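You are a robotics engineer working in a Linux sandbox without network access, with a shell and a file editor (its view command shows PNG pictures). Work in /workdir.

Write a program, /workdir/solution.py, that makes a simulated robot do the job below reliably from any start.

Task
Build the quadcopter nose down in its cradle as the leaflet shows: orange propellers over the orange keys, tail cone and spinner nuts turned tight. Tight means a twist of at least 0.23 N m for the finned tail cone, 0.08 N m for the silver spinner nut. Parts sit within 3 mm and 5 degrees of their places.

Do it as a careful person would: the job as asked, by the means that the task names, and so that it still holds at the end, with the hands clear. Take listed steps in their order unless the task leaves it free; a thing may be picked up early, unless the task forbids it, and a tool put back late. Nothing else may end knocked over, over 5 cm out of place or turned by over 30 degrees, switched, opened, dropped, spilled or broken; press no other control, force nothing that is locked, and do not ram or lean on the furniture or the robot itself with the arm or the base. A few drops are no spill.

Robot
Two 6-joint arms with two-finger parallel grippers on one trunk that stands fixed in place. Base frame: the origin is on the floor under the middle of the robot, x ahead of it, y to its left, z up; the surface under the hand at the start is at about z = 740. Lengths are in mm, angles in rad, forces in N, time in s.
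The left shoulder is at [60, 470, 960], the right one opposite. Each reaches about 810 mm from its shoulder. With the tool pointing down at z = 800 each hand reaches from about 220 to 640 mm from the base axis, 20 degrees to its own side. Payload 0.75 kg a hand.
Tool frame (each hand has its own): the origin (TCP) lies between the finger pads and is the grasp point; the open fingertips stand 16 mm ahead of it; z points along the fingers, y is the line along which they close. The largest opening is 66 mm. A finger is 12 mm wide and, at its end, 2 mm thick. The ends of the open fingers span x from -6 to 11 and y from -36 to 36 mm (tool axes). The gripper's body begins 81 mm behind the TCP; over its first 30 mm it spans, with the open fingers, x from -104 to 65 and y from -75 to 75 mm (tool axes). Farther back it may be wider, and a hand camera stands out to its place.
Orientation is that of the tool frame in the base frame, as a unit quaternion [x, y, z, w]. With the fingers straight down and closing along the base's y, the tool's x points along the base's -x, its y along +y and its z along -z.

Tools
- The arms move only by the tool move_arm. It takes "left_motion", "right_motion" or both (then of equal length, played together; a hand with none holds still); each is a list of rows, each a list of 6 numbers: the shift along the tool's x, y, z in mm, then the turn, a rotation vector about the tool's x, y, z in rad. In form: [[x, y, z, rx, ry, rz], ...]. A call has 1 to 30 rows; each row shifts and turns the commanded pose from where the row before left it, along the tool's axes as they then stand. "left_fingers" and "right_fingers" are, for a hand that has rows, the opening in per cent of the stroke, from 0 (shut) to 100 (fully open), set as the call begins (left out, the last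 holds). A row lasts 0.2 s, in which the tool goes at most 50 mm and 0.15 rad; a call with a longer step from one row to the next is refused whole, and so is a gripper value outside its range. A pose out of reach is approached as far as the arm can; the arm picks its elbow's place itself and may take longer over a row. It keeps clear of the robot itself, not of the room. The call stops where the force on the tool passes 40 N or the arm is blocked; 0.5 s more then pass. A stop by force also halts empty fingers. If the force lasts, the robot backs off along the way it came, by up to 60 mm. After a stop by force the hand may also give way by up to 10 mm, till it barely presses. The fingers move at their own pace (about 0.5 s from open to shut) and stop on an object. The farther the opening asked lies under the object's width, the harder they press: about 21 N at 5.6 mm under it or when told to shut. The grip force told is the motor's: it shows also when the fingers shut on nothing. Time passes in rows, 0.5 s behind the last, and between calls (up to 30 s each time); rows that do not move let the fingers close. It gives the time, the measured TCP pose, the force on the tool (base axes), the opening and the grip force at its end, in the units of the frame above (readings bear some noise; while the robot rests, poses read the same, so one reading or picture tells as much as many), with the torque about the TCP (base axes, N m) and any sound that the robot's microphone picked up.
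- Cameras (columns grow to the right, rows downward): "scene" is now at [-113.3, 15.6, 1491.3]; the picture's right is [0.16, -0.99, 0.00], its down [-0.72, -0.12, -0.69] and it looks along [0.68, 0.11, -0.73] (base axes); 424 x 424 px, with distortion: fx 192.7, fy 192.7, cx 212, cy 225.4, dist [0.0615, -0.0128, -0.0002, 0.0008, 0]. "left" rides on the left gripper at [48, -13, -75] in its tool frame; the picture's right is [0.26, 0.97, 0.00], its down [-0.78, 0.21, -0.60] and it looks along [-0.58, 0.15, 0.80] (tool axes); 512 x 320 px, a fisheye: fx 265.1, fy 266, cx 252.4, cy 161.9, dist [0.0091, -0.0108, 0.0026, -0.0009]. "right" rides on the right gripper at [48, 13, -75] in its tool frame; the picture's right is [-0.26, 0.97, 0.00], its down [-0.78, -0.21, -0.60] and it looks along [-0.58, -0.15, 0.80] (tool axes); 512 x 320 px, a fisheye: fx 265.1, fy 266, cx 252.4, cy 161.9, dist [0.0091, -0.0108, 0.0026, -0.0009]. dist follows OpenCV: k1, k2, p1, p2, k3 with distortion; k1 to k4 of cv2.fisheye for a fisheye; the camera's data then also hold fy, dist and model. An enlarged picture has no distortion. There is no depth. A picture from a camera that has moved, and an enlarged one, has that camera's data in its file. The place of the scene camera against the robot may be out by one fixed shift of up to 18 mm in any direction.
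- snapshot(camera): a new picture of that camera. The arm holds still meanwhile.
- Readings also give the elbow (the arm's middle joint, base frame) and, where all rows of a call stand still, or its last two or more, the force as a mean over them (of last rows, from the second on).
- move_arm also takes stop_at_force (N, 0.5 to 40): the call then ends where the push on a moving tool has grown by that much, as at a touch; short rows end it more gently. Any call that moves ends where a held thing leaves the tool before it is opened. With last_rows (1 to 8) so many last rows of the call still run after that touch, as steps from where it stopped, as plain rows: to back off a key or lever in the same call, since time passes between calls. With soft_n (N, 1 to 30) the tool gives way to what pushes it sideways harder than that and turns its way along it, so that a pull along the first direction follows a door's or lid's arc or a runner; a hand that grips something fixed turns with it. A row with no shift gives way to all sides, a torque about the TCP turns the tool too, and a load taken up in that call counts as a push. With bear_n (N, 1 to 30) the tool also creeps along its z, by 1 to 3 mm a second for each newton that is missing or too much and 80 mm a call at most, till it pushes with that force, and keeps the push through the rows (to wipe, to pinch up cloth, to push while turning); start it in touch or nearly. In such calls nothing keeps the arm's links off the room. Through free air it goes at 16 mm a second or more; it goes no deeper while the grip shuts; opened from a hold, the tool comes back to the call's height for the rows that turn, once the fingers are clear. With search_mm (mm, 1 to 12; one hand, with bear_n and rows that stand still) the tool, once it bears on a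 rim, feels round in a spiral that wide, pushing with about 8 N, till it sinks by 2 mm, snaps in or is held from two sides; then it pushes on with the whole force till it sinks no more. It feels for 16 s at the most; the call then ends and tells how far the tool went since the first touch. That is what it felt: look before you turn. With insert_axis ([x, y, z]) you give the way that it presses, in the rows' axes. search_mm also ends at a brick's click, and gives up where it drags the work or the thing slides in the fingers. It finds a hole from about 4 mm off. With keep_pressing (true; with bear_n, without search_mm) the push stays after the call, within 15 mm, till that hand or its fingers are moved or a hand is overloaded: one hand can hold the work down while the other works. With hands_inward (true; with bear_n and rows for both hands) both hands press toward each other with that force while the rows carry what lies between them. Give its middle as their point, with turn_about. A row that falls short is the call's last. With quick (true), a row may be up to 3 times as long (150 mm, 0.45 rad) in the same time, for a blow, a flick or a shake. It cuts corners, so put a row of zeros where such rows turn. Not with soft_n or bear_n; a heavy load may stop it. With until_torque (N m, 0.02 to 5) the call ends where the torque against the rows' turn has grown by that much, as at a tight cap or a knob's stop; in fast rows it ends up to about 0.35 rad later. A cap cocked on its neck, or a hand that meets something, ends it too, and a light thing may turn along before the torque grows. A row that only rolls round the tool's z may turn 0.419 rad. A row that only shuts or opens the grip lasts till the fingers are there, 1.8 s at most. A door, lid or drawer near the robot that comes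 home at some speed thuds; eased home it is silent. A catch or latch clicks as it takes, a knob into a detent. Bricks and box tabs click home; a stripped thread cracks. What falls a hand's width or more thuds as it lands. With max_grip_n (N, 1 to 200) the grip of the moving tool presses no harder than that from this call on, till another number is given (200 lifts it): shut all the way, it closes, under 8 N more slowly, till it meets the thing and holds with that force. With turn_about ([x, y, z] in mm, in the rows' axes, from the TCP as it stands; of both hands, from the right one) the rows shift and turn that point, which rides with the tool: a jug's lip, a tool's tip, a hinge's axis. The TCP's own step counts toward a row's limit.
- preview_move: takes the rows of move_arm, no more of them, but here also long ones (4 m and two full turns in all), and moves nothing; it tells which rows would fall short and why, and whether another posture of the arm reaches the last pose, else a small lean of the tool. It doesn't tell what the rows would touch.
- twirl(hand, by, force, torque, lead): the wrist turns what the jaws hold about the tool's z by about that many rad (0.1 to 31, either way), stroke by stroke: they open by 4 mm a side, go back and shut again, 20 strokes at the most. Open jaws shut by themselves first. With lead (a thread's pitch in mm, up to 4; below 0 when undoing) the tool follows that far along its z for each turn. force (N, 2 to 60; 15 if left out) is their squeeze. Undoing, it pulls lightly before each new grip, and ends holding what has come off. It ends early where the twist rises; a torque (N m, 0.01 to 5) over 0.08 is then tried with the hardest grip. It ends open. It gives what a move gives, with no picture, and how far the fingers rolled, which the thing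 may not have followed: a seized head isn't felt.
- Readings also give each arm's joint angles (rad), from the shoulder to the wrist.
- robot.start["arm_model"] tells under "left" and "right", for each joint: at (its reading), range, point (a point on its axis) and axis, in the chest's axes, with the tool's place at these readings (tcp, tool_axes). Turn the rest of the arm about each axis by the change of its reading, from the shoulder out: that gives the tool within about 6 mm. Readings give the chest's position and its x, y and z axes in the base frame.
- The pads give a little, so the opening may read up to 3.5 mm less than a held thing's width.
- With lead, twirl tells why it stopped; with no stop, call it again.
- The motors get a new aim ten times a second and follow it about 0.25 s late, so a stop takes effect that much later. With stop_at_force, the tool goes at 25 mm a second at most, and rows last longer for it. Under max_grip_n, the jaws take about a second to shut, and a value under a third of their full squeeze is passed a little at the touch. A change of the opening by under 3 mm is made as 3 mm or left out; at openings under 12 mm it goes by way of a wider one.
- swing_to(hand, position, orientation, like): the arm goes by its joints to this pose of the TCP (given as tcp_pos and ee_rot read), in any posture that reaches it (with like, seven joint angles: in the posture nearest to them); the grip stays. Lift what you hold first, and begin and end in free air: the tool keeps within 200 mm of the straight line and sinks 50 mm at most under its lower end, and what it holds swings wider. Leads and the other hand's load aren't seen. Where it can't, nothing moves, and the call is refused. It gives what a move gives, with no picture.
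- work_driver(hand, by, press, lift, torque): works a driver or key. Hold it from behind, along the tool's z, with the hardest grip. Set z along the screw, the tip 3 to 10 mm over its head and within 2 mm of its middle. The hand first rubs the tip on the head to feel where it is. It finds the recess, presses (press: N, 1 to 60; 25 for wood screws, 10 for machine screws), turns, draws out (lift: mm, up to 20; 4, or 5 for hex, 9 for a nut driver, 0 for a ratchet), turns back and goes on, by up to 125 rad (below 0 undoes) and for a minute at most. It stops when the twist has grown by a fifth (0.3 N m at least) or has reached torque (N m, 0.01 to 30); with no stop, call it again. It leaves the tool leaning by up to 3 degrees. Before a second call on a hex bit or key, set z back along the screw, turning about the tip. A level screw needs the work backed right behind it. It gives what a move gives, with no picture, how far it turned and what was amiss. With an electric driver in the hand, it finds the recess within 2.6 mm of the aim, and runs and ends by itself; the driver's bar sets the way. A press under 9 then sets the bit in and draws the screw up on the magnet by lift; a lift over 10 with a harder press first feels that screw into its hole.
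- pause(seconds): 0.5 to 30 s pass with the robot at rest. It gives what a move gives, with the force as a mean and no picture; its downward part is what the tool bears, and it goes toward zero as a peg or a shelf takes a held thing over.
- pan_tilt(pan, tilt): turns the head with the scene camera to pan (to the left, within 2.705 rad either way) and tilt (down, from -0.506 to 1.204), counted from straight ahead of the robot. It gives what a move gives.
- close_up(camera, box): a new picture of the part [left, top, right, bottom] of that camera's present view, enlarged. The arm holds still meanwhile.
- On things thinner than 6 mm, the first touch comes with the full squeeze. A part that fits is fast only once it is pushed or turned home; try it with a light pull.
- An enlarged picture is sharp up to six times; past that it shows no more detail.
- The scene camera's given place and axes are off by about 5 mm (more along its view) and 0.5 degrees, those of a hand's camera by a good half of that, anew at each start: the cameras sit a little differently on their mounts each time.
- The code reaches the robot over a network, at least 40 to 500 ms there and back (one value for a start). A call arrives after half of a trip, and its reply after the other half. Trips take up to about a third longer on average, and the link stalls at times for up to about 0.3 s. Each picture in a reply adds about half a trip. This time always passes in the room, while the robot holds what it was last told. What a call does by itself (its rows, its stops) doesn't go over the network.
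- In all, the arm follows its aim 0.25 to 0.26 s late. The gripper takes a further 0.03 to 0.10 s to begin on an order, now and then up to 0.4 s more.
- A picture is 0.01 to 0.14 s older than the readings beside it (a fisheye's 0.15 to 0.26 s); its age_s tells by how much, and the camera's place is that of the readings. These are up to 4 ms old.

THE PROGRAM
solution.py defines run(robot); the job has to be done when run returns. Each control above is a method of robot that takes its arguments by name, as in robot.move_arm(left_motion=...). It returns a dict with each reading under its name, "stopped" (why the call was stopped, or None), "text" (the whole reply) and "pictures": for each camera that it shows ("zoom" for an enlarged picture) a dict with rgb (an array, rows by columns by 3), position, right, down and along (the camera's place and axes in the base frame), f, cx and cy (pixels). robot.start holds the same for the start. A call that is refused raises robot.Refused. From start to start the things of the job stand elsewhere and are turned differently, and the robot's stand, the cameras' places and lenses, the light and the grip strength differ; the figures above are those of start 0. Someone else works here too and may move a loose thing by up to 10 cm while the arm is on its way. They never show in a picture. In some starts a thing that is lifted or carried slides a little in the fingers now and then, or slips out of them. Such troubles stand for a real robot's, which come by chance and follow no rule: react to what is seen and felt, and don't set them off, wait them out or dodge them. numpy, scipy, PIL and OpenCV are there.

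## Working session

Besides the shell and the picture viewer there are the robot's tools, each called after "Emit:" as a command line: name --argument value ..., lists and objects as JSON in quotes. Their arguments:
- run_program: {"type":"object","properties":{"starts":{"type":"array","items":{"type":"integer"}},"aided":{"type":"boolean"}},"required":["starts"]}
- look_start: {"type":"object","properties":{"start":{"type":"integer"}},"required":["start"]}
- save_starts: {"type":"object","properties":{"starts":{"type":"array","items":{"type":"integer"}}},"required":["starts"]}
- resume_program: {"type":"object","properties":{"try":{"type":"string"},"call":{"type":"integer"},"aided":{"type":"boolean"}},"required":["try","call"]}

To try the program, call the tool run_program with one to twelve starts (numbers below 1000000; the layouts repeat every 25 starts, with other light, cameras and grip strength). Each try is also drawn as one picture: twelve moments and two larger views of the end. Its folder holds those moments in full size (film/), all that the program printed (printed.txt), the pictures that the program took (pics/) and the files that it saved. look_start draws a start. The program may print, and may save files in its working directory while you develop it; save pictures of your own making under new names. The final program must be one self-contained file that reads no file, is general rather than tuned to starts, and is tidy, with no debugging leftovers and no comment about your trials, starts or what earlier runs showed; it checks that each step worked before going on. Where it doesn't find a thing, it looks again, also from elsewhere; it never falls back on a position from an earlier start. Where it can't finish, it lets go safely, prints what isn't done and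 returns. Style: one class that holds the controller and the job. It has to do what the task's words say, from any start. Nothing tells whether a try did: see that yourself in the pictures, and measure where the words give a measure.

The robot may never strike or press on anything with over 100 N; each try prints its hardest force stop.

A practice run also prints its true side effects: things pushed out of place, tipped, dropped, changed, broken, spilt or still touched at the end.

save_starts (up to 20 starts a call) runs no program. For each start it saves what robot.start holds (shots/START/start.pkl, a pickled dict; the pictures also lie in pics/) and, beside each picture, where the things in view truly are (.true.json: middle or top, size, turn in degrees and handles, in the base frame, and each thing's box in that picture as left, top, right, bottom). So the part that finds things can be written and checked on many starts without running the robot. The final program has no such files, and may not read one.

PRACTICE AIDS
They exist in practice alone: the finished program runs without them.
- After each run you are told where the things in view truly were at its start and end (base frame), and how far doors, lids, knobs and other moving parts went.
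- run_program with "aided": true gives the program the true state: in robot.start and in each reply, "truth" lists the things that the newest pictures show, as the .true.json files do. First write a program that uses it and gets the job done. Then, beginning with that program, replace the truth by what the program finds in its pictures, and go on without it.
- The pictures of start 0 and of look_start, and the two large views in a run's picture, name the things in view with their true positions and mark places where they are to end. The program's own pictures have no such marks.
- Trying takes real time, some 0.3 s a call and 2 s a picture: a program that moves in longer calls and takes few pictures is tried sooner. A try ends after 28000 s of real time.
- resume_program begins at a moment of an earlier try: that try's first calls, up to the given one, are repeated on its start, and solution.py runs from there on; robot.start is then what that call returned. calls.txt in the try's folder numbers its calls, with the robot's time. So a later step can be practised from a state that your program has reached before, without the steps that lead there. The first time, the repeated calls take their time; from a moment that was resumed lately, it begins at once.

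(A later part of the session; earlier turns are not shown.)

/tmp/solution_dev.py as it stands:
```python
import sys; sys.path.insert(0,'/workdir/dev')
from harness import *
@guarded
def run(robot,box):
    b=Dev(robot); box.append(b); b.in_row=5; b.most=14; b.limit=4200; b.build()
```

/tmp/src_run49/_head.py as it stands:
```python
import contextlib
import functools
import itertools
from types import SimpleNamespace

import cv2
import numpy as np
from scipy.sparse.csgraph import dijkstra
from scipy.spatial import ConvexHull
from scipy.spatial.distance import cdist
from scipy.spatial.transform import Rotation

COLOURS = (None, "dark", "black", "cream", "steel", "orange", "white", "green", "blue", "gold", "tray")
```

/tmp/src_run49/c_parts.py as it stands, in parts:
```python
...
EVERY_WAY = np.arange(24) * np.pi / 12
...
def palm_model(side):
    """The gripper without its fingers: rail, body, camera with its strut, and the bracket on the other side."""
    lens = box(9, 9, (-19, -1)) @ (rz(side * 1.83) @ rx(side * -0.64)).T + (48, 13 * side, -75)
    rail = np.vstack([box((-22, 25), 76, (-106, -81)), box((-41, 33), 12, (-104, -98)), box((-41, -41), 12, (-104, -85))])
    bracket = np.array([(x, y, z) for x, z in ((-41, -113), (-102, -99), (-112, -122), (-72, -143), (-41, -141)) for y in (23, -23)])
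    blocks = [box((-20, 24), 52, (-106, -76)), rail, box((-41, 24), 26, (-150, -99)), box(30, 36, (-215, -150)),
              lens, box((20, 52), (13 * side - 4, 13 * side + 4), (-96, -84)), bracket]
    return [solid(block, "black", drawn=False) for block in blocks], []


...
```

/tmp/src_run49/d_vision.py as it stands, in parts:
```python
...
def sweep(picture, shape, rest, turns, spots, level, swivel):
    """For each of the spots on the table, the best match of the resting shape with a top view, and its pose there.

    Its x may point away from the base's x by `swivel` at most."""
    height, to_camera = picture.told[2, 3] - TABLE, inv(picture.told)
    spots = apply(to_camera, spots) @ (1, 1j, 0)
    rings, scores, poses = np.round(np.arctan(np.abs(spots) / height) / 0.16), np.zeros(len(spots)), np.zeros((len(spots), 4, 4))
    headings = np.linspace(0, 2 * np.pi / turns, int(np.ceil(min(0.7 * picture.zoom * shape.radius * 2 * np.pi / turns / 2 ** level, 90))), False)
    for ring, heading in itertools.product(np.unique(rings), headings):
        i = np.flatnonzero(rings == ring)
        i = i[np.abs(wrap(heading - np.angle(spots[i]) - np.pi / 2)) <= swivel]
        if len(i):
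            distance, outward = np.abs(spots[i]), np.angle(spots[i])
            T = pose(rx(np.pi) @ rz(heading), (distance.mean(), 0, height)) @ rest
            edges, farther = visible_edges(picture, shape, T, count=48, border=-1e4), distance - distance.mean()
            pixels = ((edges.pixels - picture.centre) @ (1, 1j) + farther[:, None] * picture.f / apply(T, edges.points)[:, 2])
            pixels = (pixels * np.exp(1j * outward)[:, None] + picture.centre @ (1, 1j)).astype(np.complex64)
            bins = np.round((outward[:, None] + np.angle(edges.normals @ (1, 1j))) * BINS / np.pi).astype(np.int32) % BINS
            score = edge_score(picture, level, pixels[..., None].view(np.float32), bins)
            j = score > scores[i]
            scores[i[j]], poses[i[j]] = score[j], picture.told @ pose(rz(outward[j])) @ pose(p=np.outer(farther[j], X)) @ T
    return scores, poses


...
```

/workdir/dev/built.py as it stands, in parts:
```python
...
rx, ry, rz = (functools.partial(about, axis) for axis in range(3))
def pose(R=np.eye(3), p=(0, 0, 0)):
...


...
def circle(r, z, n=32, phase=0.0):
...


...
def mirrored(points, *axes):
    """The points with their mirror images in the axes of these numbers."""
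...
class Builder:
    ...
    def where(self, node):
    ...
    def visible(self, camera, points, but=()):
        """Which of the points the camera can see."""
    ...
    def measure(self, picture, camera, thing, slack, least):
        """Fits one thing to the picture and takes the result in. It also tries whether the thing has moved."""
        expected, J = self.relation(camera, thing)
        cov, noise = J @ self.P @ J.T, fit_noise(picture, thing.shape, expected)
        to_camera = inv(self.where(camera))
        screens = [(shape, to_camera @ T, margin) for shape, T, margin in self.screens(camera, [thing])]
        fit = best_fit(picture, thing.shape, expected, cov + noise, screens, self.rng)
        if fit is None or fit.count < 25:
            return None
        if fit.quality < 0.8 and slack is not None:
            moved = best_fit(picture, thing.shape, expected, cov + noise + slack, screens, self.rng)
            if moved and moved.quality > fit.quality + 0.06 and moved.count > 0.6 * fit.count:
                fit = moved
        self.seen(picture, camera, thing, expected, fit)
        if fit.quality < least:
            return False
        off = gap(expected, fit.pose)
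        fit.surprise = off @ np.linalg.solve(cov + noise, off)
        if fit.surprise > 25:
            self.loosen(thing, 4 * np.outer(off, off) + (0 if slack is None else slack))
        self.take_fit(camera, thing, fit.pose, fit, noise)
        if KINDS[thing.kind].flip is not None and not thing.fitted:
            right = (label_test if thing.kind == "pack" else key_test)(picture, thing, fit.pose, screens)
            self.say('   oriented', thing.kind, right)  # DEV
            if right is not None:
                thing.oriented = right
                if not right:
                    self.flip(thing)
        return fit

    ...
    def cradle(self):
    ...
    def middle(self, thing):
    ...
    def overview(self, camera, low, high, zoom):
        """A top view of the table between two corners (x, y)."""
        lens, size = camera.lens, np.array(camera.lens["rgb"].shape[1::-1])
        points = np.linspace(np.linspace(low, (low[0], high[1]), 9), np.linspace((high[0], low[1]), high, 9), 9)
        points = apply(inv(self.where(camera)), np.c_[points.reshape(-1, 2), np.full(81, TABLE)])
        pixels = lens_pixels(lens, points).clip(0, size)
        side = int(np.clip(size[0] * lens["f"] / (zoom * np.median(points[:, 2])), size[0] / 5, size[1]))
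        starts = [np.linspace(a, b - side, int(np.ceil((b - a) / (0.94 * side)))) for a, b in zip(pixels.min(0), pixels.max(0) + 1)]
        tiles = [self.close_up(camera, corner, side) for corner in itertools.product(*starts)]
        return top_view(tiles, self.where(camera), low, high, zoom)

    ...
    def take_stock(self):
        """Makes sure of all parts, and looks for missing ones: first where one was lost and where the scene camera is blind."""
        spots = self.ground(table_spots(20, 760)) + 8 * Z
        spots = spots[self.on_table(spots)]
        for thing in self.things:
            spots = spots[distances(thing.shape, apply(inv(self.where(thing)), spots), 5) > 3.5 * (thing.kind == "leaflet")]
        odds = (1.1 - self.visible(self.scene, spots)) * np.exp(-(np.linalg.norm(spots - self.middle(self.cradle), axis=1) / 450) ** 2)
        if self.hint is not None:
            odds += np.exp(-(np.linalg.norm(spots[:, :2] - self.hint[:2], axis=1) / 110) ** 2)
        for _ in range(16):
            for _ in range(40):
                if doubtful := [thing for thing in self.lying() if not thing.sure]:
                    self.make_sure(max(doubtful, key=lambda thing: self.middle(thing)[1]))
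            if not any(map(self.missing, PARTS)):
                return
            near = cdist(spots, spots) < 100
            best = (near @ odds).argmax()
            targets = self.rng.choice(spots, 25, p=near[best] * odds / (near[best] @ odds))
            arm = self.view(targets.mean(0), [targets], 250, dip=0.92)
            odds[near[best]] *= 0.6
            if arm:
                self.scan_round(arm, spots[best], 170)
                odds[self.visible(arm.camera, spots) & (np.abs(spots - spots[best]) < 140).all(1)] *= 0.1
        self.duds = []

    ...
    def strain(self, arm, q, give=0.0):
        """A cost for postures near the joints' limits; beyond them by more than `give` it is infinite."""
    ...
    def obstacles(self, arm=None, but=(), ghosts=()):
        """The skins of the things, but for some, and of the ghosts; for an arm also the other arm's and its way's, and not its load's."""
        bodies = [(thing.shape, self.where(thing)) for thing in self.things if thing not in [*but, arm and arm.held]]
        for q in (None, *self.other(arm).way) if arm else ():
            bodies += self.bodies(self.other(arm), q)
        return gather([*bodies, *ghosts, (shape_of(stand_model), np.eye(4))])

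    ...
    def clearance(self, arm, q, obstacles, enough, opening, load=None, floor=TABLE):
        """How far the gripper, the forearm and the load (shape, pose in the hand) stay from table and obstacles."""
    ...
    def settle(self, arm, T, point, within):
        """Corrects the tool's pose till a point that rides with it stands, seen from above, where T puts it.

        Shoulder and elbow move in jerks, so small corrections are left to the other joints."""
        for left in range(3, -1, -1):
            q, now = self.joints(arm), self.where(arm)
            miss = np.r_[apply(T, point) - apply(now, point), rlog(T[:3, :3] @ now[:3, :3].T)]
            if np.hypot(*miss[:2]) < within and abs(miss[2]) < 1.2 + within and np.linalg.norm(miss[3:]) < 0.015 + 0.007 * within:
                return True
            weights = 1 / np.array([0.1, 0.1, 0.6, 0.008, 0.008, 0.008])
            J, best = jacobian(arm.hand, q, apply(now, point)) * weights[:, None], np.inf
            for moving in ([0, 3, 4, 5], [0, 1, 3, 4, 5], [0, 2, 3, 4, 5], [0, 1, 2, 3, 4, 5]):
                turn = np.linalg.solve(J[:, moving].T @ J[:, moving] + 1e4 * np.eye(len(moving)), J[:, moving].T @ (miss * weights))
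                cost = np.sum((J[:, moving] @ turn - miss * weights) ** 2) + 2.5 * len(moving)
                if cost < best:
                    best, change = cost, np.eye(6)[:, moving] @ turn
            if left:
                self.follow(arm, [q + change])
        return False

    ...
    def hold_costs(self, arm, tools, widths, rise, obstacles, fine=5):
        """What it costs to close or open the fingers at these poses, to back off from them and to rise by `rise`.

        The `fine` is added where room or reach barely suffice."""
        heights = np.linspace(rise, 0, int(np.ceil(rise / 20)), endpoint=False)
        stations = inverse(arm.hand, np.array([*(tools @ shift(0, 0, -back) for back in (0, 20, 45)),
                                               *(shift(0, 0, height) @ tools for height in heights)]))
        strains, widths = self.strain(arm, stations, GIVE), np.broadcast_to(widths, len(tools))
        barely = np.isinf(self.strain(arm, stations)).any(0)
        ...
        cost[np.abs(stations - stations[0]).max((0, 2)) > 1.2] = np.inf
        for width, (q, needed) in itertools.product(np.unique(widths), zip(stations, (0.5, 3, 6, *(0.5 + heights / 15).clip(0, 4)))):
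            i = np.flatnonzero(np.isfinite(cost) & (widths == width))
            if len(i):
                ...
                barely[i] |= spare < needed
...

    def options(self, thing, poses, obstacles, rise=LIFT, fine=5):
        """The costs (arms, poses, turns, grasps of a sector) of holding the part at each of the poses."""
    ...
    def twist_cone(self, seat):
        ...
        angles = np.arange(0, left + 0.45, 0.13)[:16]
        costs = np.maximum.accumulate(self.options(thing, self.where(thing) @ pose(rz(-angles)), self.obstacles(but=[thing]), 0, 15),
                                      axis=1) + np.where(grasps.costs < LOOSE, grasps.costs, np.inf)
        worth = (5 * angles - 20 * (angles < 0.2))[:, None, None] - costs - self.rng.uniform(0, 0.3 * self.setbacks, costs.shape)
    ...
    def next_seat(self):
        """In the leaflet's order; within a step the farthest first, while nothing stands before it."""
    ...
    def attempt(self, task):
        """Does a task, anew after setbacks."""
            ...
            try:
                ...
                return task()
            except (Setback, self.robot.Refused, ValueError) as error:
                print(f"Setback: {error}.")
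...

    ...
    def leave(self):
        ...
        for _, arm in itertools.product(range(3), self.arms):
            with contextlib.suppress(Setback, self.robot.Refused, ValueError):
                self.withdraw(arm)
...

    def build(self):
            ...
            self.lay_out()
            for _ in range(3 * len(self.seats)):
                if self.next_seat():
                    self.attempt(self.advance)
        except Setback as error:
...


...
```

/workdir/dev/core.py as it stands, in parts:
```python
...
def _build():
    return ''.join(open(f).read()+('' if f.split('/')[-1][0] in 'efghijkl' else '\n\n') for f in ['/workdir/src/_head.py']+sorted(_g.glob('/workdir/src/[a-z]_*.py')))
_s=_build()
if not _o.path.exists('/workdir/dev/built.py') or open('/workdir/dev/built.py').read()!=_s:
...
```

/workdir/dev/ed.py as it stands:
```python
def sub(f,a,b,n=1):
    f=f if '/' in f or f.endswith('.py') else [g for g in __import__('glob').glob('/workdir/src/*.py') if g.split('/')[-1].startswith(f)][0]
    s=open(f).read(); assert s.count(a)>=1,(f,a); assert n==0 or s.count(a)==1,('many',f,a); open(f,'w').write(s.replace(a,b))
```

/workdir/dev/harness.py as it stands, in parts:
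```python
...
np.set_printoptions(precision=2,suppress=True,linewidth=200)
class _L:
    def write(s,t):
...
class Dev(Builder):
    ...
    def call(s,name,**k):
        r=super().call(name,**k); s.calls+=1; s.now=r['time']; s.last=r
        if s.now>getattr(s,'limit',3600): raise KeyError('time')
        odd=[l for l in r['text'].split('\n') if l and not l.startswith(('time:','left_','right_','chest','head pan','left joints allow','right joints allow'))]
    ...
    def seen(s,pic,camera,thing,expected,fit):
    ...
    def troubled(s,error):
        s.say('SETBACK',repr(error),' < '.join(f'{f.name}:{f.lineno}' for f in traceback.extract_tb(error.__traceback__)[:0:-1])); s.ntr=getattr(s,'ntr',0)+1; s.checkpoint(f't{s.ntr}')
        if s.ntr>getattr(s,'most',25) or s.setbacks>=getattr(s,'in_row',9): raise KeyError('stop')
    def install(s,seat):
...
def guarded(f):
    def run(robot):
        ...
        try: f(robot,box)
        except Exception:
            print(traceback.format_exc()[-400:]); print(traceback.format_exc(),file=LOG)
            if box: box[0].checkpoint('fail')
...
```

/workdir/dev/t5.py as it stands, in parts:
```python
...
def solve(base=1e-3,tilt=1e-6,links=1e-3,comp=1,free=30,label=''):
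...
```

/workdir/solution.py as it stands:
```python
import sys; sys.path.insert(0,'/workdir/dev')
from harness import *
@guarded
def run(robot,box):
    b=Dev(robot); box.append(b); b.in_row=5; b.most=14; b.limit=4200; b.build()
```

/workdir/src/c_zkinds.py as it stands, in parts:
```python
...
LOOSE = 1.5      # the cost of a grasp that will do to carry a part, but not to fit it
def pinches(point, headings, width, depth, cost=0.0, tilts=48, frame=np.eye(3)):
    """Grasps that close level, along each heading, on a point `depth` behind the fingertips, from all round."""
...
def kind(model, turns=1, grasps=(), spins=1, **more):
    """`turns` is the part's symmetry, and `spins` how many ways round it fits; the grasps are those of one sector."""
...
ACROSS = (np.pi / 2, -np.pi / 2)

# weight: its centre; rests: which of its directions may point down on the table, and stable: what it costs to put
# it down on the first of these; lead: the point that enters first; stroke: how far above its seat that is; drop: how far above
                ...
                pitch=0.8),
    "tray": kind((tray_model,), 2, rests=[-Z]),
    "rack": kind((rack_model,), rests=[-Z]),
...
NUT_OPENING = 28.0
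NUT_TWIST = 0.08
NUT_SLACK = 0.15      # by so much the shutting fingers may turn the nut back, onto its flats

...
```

```bash
cd /workdir; sed -n 281,288p src/d_vision.py; sed -n 153,157p src/c_parts.py; python3 - <<'E'
import sys; sys.path.insert(0,'dev')
from ed import sub
sub('c_parts',"    bracket = np.array([(x, y, z) for x, z in ((-41, -113), (-102, -99), (-112, -122), (-72, -143), (-41, -141)) for y in (23, -23)])",
"    bracket = np.array([(x, y, z) for x, z in ((-41, -113), (-102, -99), (-112, -122), (-72, -143), (-41, -141))\n                        for y in (23, -23)])")
s=open('src/c_zkinds.py').read()
a=s.index('# weight: its centre;'); b=s.index('    "tray": kind((tray_model,)')
s=s[:a]+'''# In the part's own axes:
#   weight: its centre                          rests: the directions that may point down on the table
#   lead: the point that enters first           stable: what it costs to put it down on the first of these
#   top: where to push it home                  stroke: how far above its seat it begins to enter
#   pitch: that of its thread                   drop: how far above its seat it may be let go
#   play: how loosely it sits                   hover: the height above the seat's mouth from which it comes
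#   keys: its orange points                     flip: a turn that only its colours betray
KINDS = {
    "cradle": kind(
        (cradle_model,), 2, rests=[-Z], flip=pose(rz(np.pi / 2)), keys=mirrored(circle(2.5, 7.6, 12) + 46.5 * X, 0)),
    "fuselage": kind(
        (fuselage_model,), 2,
        [g for z in (-16, -32, -70, -108) for g in pinches((0, 0, z), EVERY_WAY[:12], 56, 12, tilts=24)],
        weight=(0, 0, -80), rests=[Z, Y, (0.7, 0.7, 0), (-0.7, 0.7, 0)], stable=(0,), lead=(0, 0, -101), stroke=28,
        drop=2, hover=85, spins=2, top=(15, 15, 0), play=play((0, 0, -85), (0.2, 0.2, 0.4), 0.7), flip=pose(rz(np.pi / 2)),
        keys=mirrored([(x, y, z) for x, y in ((31, 3), (33, 1)) for z in range(-95, -60, 6)], 0, 1)),
    "wing": kind(
        (wing_model,), 1,
        [g for x in (-66, -58, -48, -38, -28) for g in pinches((x, 0, -18), ACROSS, 9, 3)]
        + pinches((0, 0, 7), EVERY_WAY, 28.8, 6, 1.4, 24) + pinches((0, 0, -8), EVERY_WAY, 27.6, 6, LOOSE, 24)
        + [g for x, z, width in ((-34, -17.3, 32), (-55, -21, 39.5))
           for g in pinches((x, 0, z), ACROSS, width, 3, LOOSE, frame=ry(-0.167) @ rx(np.pi / 2))],
        weight=(-20, 0, -5), rests=[(-0.092, 0.996, 0), (-0.092, -0.996, 0), (0.15, 0, -0.989)], stable=(0, 0),
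        lead=(-84.5, 0, -50.2), stroke=50.2, drop=32, hover=15, top=(-81, 0, 0),
        play=play((-84, 0, -25), 0.4, (0.6, 0.6, 2))),
    "pack": kind(
        (pack_model,), 4,
        [g for z in (12, 31, 49, 56)
         for g in pinches((0, 0, z), [0], 30.4, 5) + pinches((0, 0, z), [np.pi / 4], 39.7, 4, LOOSE)],
        weight=(0, 0, 30), rests=[-Z, X, Z], stable=(0, 0, 0), lead=(0, 0, 0), stroke=70, drop=35, hover=20, spins=4,
        top=(0, 0, 61.3), flip=pose(rx(np.pi), 61.3 * Z)),
    "controller": kind(
        (controller_model,), 4,
        pinches((0, 0, 20), [0], 27.6, 4) + pinches((0, 0, 9.5), EVERY_WAY[:6], 46, 3, LOOSE),
        weight=(0, 0, 10), rests=[-Z, Z], stable=(0,), lead=(0, 0, 0), stroke=8.3, drop=0, hover=20, spins=4,
        top=(0, 0, 25.6)),
    "cone": kind(
        (cone_model,), 4,
        pinches((0, 0, 14), EVERY_WAY[:6], 55.5, 7) + pinches((0, 0, 22), EVERY_WAY[:6], 53, 6, 0.8)
        + pinches((35, 0, 59), ACROSS, 3, 3, LOOSE),
        weight=(0, 0, 25), rests=[-Z, (1, 1, -0.12)], stable=(0,), lead=(0, 0, 0), stroke=17.5, drop=3, hover=20, spins=24,
        top=(0, 0, 55), pitch=12),
    **{colour + " propeller": kind(
        (propeller_model, colour, hand), 2,
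        pinches((0, 0, 3.4), [np.pi / 2], 13.7, 3) + pinches((0, 0, 6), [np.pi / 2], 13.7, 3, 1.2, 96),
        weight=(0, 0, 3), rests=[-Z, Z], stable=(0,), lead=(0, 0, 0), stroke=14.3, drop=5, hover=20, spins=24,
        top=(10, 0, 5)) for colour, hand in (("orange", 1), ("white", -1))},
    "nut": kind(
        (nut_model,), 24,
        pinches((0, 0, 6), [0], 16, 3) + pinches((0, 0, 8), [0], 16, 3, 0.5),
        weight=(0, 0, 7), rests=[-Z, X], stable=(0, 4), lead=(0, 0, 0), stroke=7.1, drop=4.8, hover=20, spins=24,
        top=(0, 0, 5), pitch=0.8),
'''+s[b:]
open('src/c_zkinds.py','w').write(s)
sub('c_zk','NUT_TWIST = 0.08\n','NUT_TWIST = 0.08      # N m\n')
sub('d_',"    headings = np.linspace(0, 2 * np.pi / turns, int(np.ceil(min(0.7 * picture.zoom * shape.radius * 2 * np.pi / turns / 2 ** level, 90))), False)",
"    sector = 2 * np.pi / turns\n    headings = np.linspace(0, sector, int(np.ceil(min(0.7 * picture.zoom * shape.radius * sector / 2 ** level, 90))), False)")
sub('f_z',"        starts = [np.linspace(a, b - side, int(np.ceil((b - a) / (0.94 * side)))) for a, b in zip(pixels.min(0), pixels.max(0) + 1)]",
"        starts = [np.linspace(a, b - side, int(np.ceil((b - a) / (0.94 * side))))\n                  for a, b in zip(pixels.min(0), pixels.max(0) + 1)]")
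sub('f_z',"        odds = (1.1 - self.visible(self.scene, spots)) * np.exp(-(np.linalg.norm(spots - self.middle(self.cradle), axis=1) / 450) ** 2)",
"        far = np.linalg.norm(spots - self.middle(self.cradle), axis=1)\n        odds = (1.1 - self.visible(self.scene, spots)) * np.exp(-(far / 450) ** 2)")
sub('g_','''"""The skins of the things, but for some, and of the ghosts; for an arm also the other arm's and its way's, and not its load's."""''',
'''"""The skins of the things, but for some, and of the ghosts.

        For an arm, its load does not count, but the other arm does, also along the way that this has yet to go."""''')
sub('g_',"                turn = np.linalg.solve(J[:, moving].T @ J[:, moving] + 1e4 * np.eye(len(moving)), J[:, moving].T @ (miss * weights))\n                cost = np.sum((J[:, moving] @ turn - miss * weights) ** 2)",
"                A = J[:, moving]\n                turn = np.linalg.solve(A.T @ A + 1e4 * np.eye(len(moving)), A.T @ (miss * weights))\n                cost = np.sum((A @ turn - miss * weights) ** 2)")
sub('h_',"        for width, (q, needed) in itertools.product(np.unique(widths), zip(stations, (0.5, 3, 6, *(0.5 + heights / 15).clip(0, 4)))):",
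"        needs = (0.5, 3, 6, *(0.5 + heights / 15).clip(0, 4))\n        for width, (q, needed) in itertools.product(np.unique(widths), zip(stations, needs)):")
sub('k_',"""        costs = np.maximum.accumulate(self.options(thing, self.where(thing) @ pose(rz(-angles)), self.obstacles(but=[thing]), 0, 15),
                                      axis=1) + np.where(grasps.costs < LOOSE, grasps.costs, np.inf)""",
"""        holds = self.options(thing, self.where(thing) @ pose(rz(-angles)), self.obstacles(but=[thing]), 0, 15)
        costs = np.maximum.accumulate(holds, axis=1) + np.where(grasps.costs < LOOSE, grasps.costs, np.inf)""")
sub('l_',"except (Setback, self.robot.Refused, ValueError) as error:","except Exception as error:")
sub('l_',"contextlib.suppress(Setback, self.robot.Refused, ValueError)","contextlib.suppress(Exception)")
sub('l_',"""            for _ in range(3 * len(self.seats)):
                if self.next_seat():
                    self.attempt(self.advance)""","""            for _ in range(3 * len(self.seats)):
                if not all(seat.done for seat in self.seats):
                    self.attempt(self.advance)""")
sub('dev/harness.py',"class _L:","class Stop(BaseException): pass\nclass _L:")
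sub('dev/harness.py',"raise KeyError('time')","raise Stop('time')")
sub('dev/harness.py',"raise KeyError('stop')","raise Stop('stop')")
sub('dev/harness.py',"        except Exception:\n            print(traceback.format_exc()[-400:])","        except (Exception,Stop):\n            print(traceback.format_exc()[-400:])")
h=open('src/_head.py').read()
open('src/_head.py','w').write('''"""Builds a quadcopter, nose down, in its cradle.

The parts are found and followed by fitting models of their shapes to the edges in the cameras' pictures. Each one is
picked up, passed to the other hand if need be, and fitted under the eyes of both hands; then its seat is checked, and
the cone and the nuts are turned tight. A step that does not work out is a setback: the hands withdraw, all parts are
looked at anew, and the step is planned again.

Lengths are in mm and angles in rad, unless said otherwise; a pose is a 4 x 4 matrix.
"""
'''+h)
E
cat > dev/build.py <<'E'
"""Writes the self-contained program."""
import re,sys,ast,builtins
exec(open('/workdir/dev/core.py').read().split('_s=_build()')[0])
lines=[l for l in _build().split('\n') if not l.rstrip().endswith('# DEV') and 'self.seen(' not in l]
s='\n'.join(lines)
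s=re.sub(r'\n\n\n+(?=    )','\n\n',s); s=re.sub(r'\n{4,}','\n\n\n',s); s=s.rstrip('\n')+'\n'
s=re.sub(r'(?<!\n)\n(# -{20})',r'\n\n\n\1',s); s=re.sub(r'(?<!\n)\n\n(# -{20})',r'\n\n\n\1',s); s=re.sub(r'(?<!\n)\n(    # ---- )',r'\n\n\1',s)
tree=ast.parse(s); out=sys.argv[1]; open(out,'w').write(s)
names=[n.id for n in ast.walk(tree) if isinstance(n,ast.Name) and isinstance(n.ctx,ast.Load)]+[n.attr for n in ast.walk(tree) if isinstance(n,ast.Attribute) and isinstance(n.ctx,ast.Load)]
defs=[n.name for n in ast.walk(tree) if isinstance(n,ast.FunctionDef)]
stores={n.id for n in ast.walk(tree) if isinstance(n,ast.Name) and isinstance(n.ctx,ast.Store)}
print('unused defs',[d for d in defs if d not in names]); print('unused names',[d for d in stores if d not in names])
sa={n.attr for n in ast.walk(tree) if isinstance(n,ast.Attribute) and isinstance(n.ctx,ast.Store)}
print('unused attrs',[a for a in sa if a not in names])
print('missing self.',{n.attr for n in ast.walk(tree) if isinstance(n,ast.Attribute) and isinstance(n.value,ast.Name) and n.value.id=='self'}-set(defs)-sa)
args={a.arg for n in ast.walk(tree) if isinstance(n,(ast.FunctionDef,ast.Lambda)) for a in n.args.args+n.args.kwonlyargs+[x for x in (n.args.vararg,n.args.kwarg) if x]}
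imps={a.asname or a.name for n in ast.walk(tree) if isinstance(n,(ast.Import,ast.ImportFrom)) for a in n.names}
print('undefined',{n.id for n in ast.walk(tree) if isinstance(n,ast.Name)}-stores-args-imps-set(defs)-set(dir(builtins)))
for f in ast.walk(tree):
    if isinstance(f,ast.FunctionDef):
        st={n.id for n in ast.walk(f) if isinstance(n,ast.Name) and isinstance(n.ctx,ast.Store)}|{a.arg for a in f.args.args}; ld={n.id for n in ast.walk(f) if isinstance(n,ast.Name) and isinstance(n.ctx,ast.Load)}
        if st-ld-{'_'}: print('  unused local',f.name,st-ld-{'_'})
print(len(s.split('\n')),'lines; longest',max(map(len,s.split('\n'))),'DEV' in s)
E
python3 dev/build.py /tmp/final.py
```

```text
    Its x may point away from the base's x by `swivel` at most."""
    height, to_camera = picture.told[2, 3] - TABLE, inv(picture.told)
    spots = apply(to_camera, spots) @ (1, 1j, 0)
    rings, scores, poses = np.round(np.arctan(np.abs(spots) / height) / 0.16), np.zeros(len(spots)), np.zeros((len(spots), 4, 4))
    headings = np.linspace(0, 2 * np.pi / turns, int(np.ceil(min(0.7 * picture.zoom * shape.radius * 2 * np.pi / turns / 2 ** level, 90))), False)
    for ring, heading in itertools.product(np.unique(rings), headings):
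        i = np.flatnonzero(rings == ring)
        i = i[np.abs(wrap(heading - np.angle(spots[i]) - np.pi / 2)) <= swivel]
    lens = box(9, 9, (-19, -1)) @ (rz(side * 1.83) @ rx(side * -0.64)).T + (48, 13 * side, -75)
    rail = np.vstack([box((-22, 25), 76, (-106, -81)), box((-41, 33), 12, (-104, -98)), box((-41, -41), 12, (-104, -85))])
    bracket = np.array([(x, y, z) for x, z in ((-41, -113), (-102, -99), (-112, -122), (-72, -143), (-41, -141)) for y in (23, -23)])
    blocks = [box((-20, 24), 52, (-106, -76)), rail, box((-41, 24), 26, (-150, -99)), box(30, 36, (-215, -150)),
              lens, box((20, 52), (13 * side - 4, 13 * side + 4), (-96, -84)), bracket]
unused defs ['__init__']
unused names ['_', 'OTHER']
unused attrs []
missing self. set()
undefined {'Builder', 'error'}
  unused local best_fit {'attempt'}
  unused local strain {'self'}
  unused local clearance {'self'}
2767 lines; longest 130 False
```

```bash
cd /workdir; grep -n "OTHER" src/*.py; grep -n "attempt" src/d_vision.py; grep -n -i "#\|\"\"\"" /tmp/final.py | grep -i "start\b\|starts\|trial\|truth\|tuned\|runs\|earlier\|measured\|seen in" | cut -c1-160
```

```text
src/a_geometry.py:113:OTHER = {"left": "right", "right": "left"}
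201:    for attempt in range(3):
122:    """The shares of a way of so many full rows that are done after each row, with a gentle start and end."""
232:    """A line on a surface that faces `normal`. If closed, it runs anticlockwise round a patch of that colour."""
2389:        """Starts the held part on its thread."""
2549:        """Runs the nut down its thread and on, by a turn at most. Tells whether it was felt to be tight."""
```

```bash
cd /workdir; python3 - <<'E'
import sys; sys.path.insert(0,'dev')
from ed import sub
sub('a_','OTHER = {"left": "right", "right": "left"}\n','')
sub('d_','    for attempt in range(3):','    for _ in range(3):')
sub('g_','    def strain(self, arm, q, give=0.0):','    @staticmethod\n    def strain(arm, q, give=0.0):')
sub('g_','    def clearance(self, arm, q, obstacles,','    @staticmethod\n    def clearance(arm, q, obstacles,')
E
grep -l "OTHER" dev/*.py | grep -v built; python3 dev/build.py /tmp/final.py; export OPENBLAS_NUM_THREADS=1; cd dev; (python3 mock.py 18 > /tmp/m13.txt 2>&1) & (python3 mock.py 12 > /tmp/m21.txt 2>&1); wait; grep -h "spin costs\| arc \|SETB\|END\|Error\|built" /tmp/m13.txt /tmp/m21.txt | cut -c1-170; cd ..; sed -i 's/b.limit=4200/b.limit=5500/' solution.py; cp solution.py /tmp/solution_dev.py; rm -rf /tmp/src_run50; cp -r src /tmp/src_run50
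```

```text
dev/t10.py
unused defs ['__init__']
unused names ['_']
unused attrs []
missing self. set()
undefined {'Builder', 'error'}
2768 lines; longest 130 False
FileNotFoundError: [Errno 2] No such file or directory: '/workdir/dev/worlds/18.pkl'
FileNotFoundError: [Errno 2] No such file or directory: '/workdir/dev/worlds/12.pkl'
```

```bash
cd /workdir/dev; ls worlds | tr '\n' ' '; export OPENBLAS_NUM_THREADS=1; (python3 mock.py 6 > /tmp/m13.txt 2>&1) & (python3 mock.py 10 > /tmp/m21.txt 2>&1); wait; grep -h "spin costs\| arc \|SETB\|END\|Error\|built" /tmp/m13.txt /tmp/m21.txt | cut -c1-170; df -h /workdir | tail -1; du -sh /workdir/runs
```

```text
0.pkl 1.pkl 10.pkl 11.pkl 13.pkl 14.pkl 16.pkl 17.pkl 19.pkl 2.pkl 20.pkl 21.pkl 22.pkl 23.pkl 3.pkl 4.pkl 5.pkl 6.pkl 7.pkl 8.pkl 9.pkl [898s cpu37 c288] spin costs [1.29 1.62 0.86 0.63 1.15 1.  ]
[1531s cpu59 c490] arc left (-30, 0, 0) [300.  242.5 272.5] 1251.0949429681477 0.635155247527428
[1826s cpu63 c584] arc left (-30, 0, 0) [335.  242.5 287.5] 1283.5877452721024 1.2131831734712588
[2079s cpu66 c661] arc left (0, 0, 0) [400.  242.5 260. ] 1372.3874388302352 2.598893571891069
[2341s cpu70 c734] arc left (0, 0, 0) [390.  232.5 232.5] 1304.3951462954442 2.598893571891069
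The quadcopter is built.
END 6 2524.9999999999945 70.925810957
[905s cpu39 c292] spin costs [0.15 0.15 0.15 0.15 0.15 0.15]
[1491s cpu53 c460] arc left (0, 0, 0) [440.  282.5 305. ] 1657.576673702919 2.598893571891069
[1706s cpu56 c528] arc left (0, 0, 0) [225.   67.5 215. ] 1276.2350086846072 2.598893571891069
[1977s cpu59 c604] arc left (0, 0, 0) [297.5 140.  192.5] 1327.834979619728 2.598893571891069
[2251s cpu64 c679] arc left (0, 0, 0) [515.  357.5 487.5] 1346.9359849612647 2.598893571891069
The quadcopter is built.
END 10 2427.699999999998 65.209436713
/dev/vda        252G   13G   69G  16% /
11G	/workdir/runs
```

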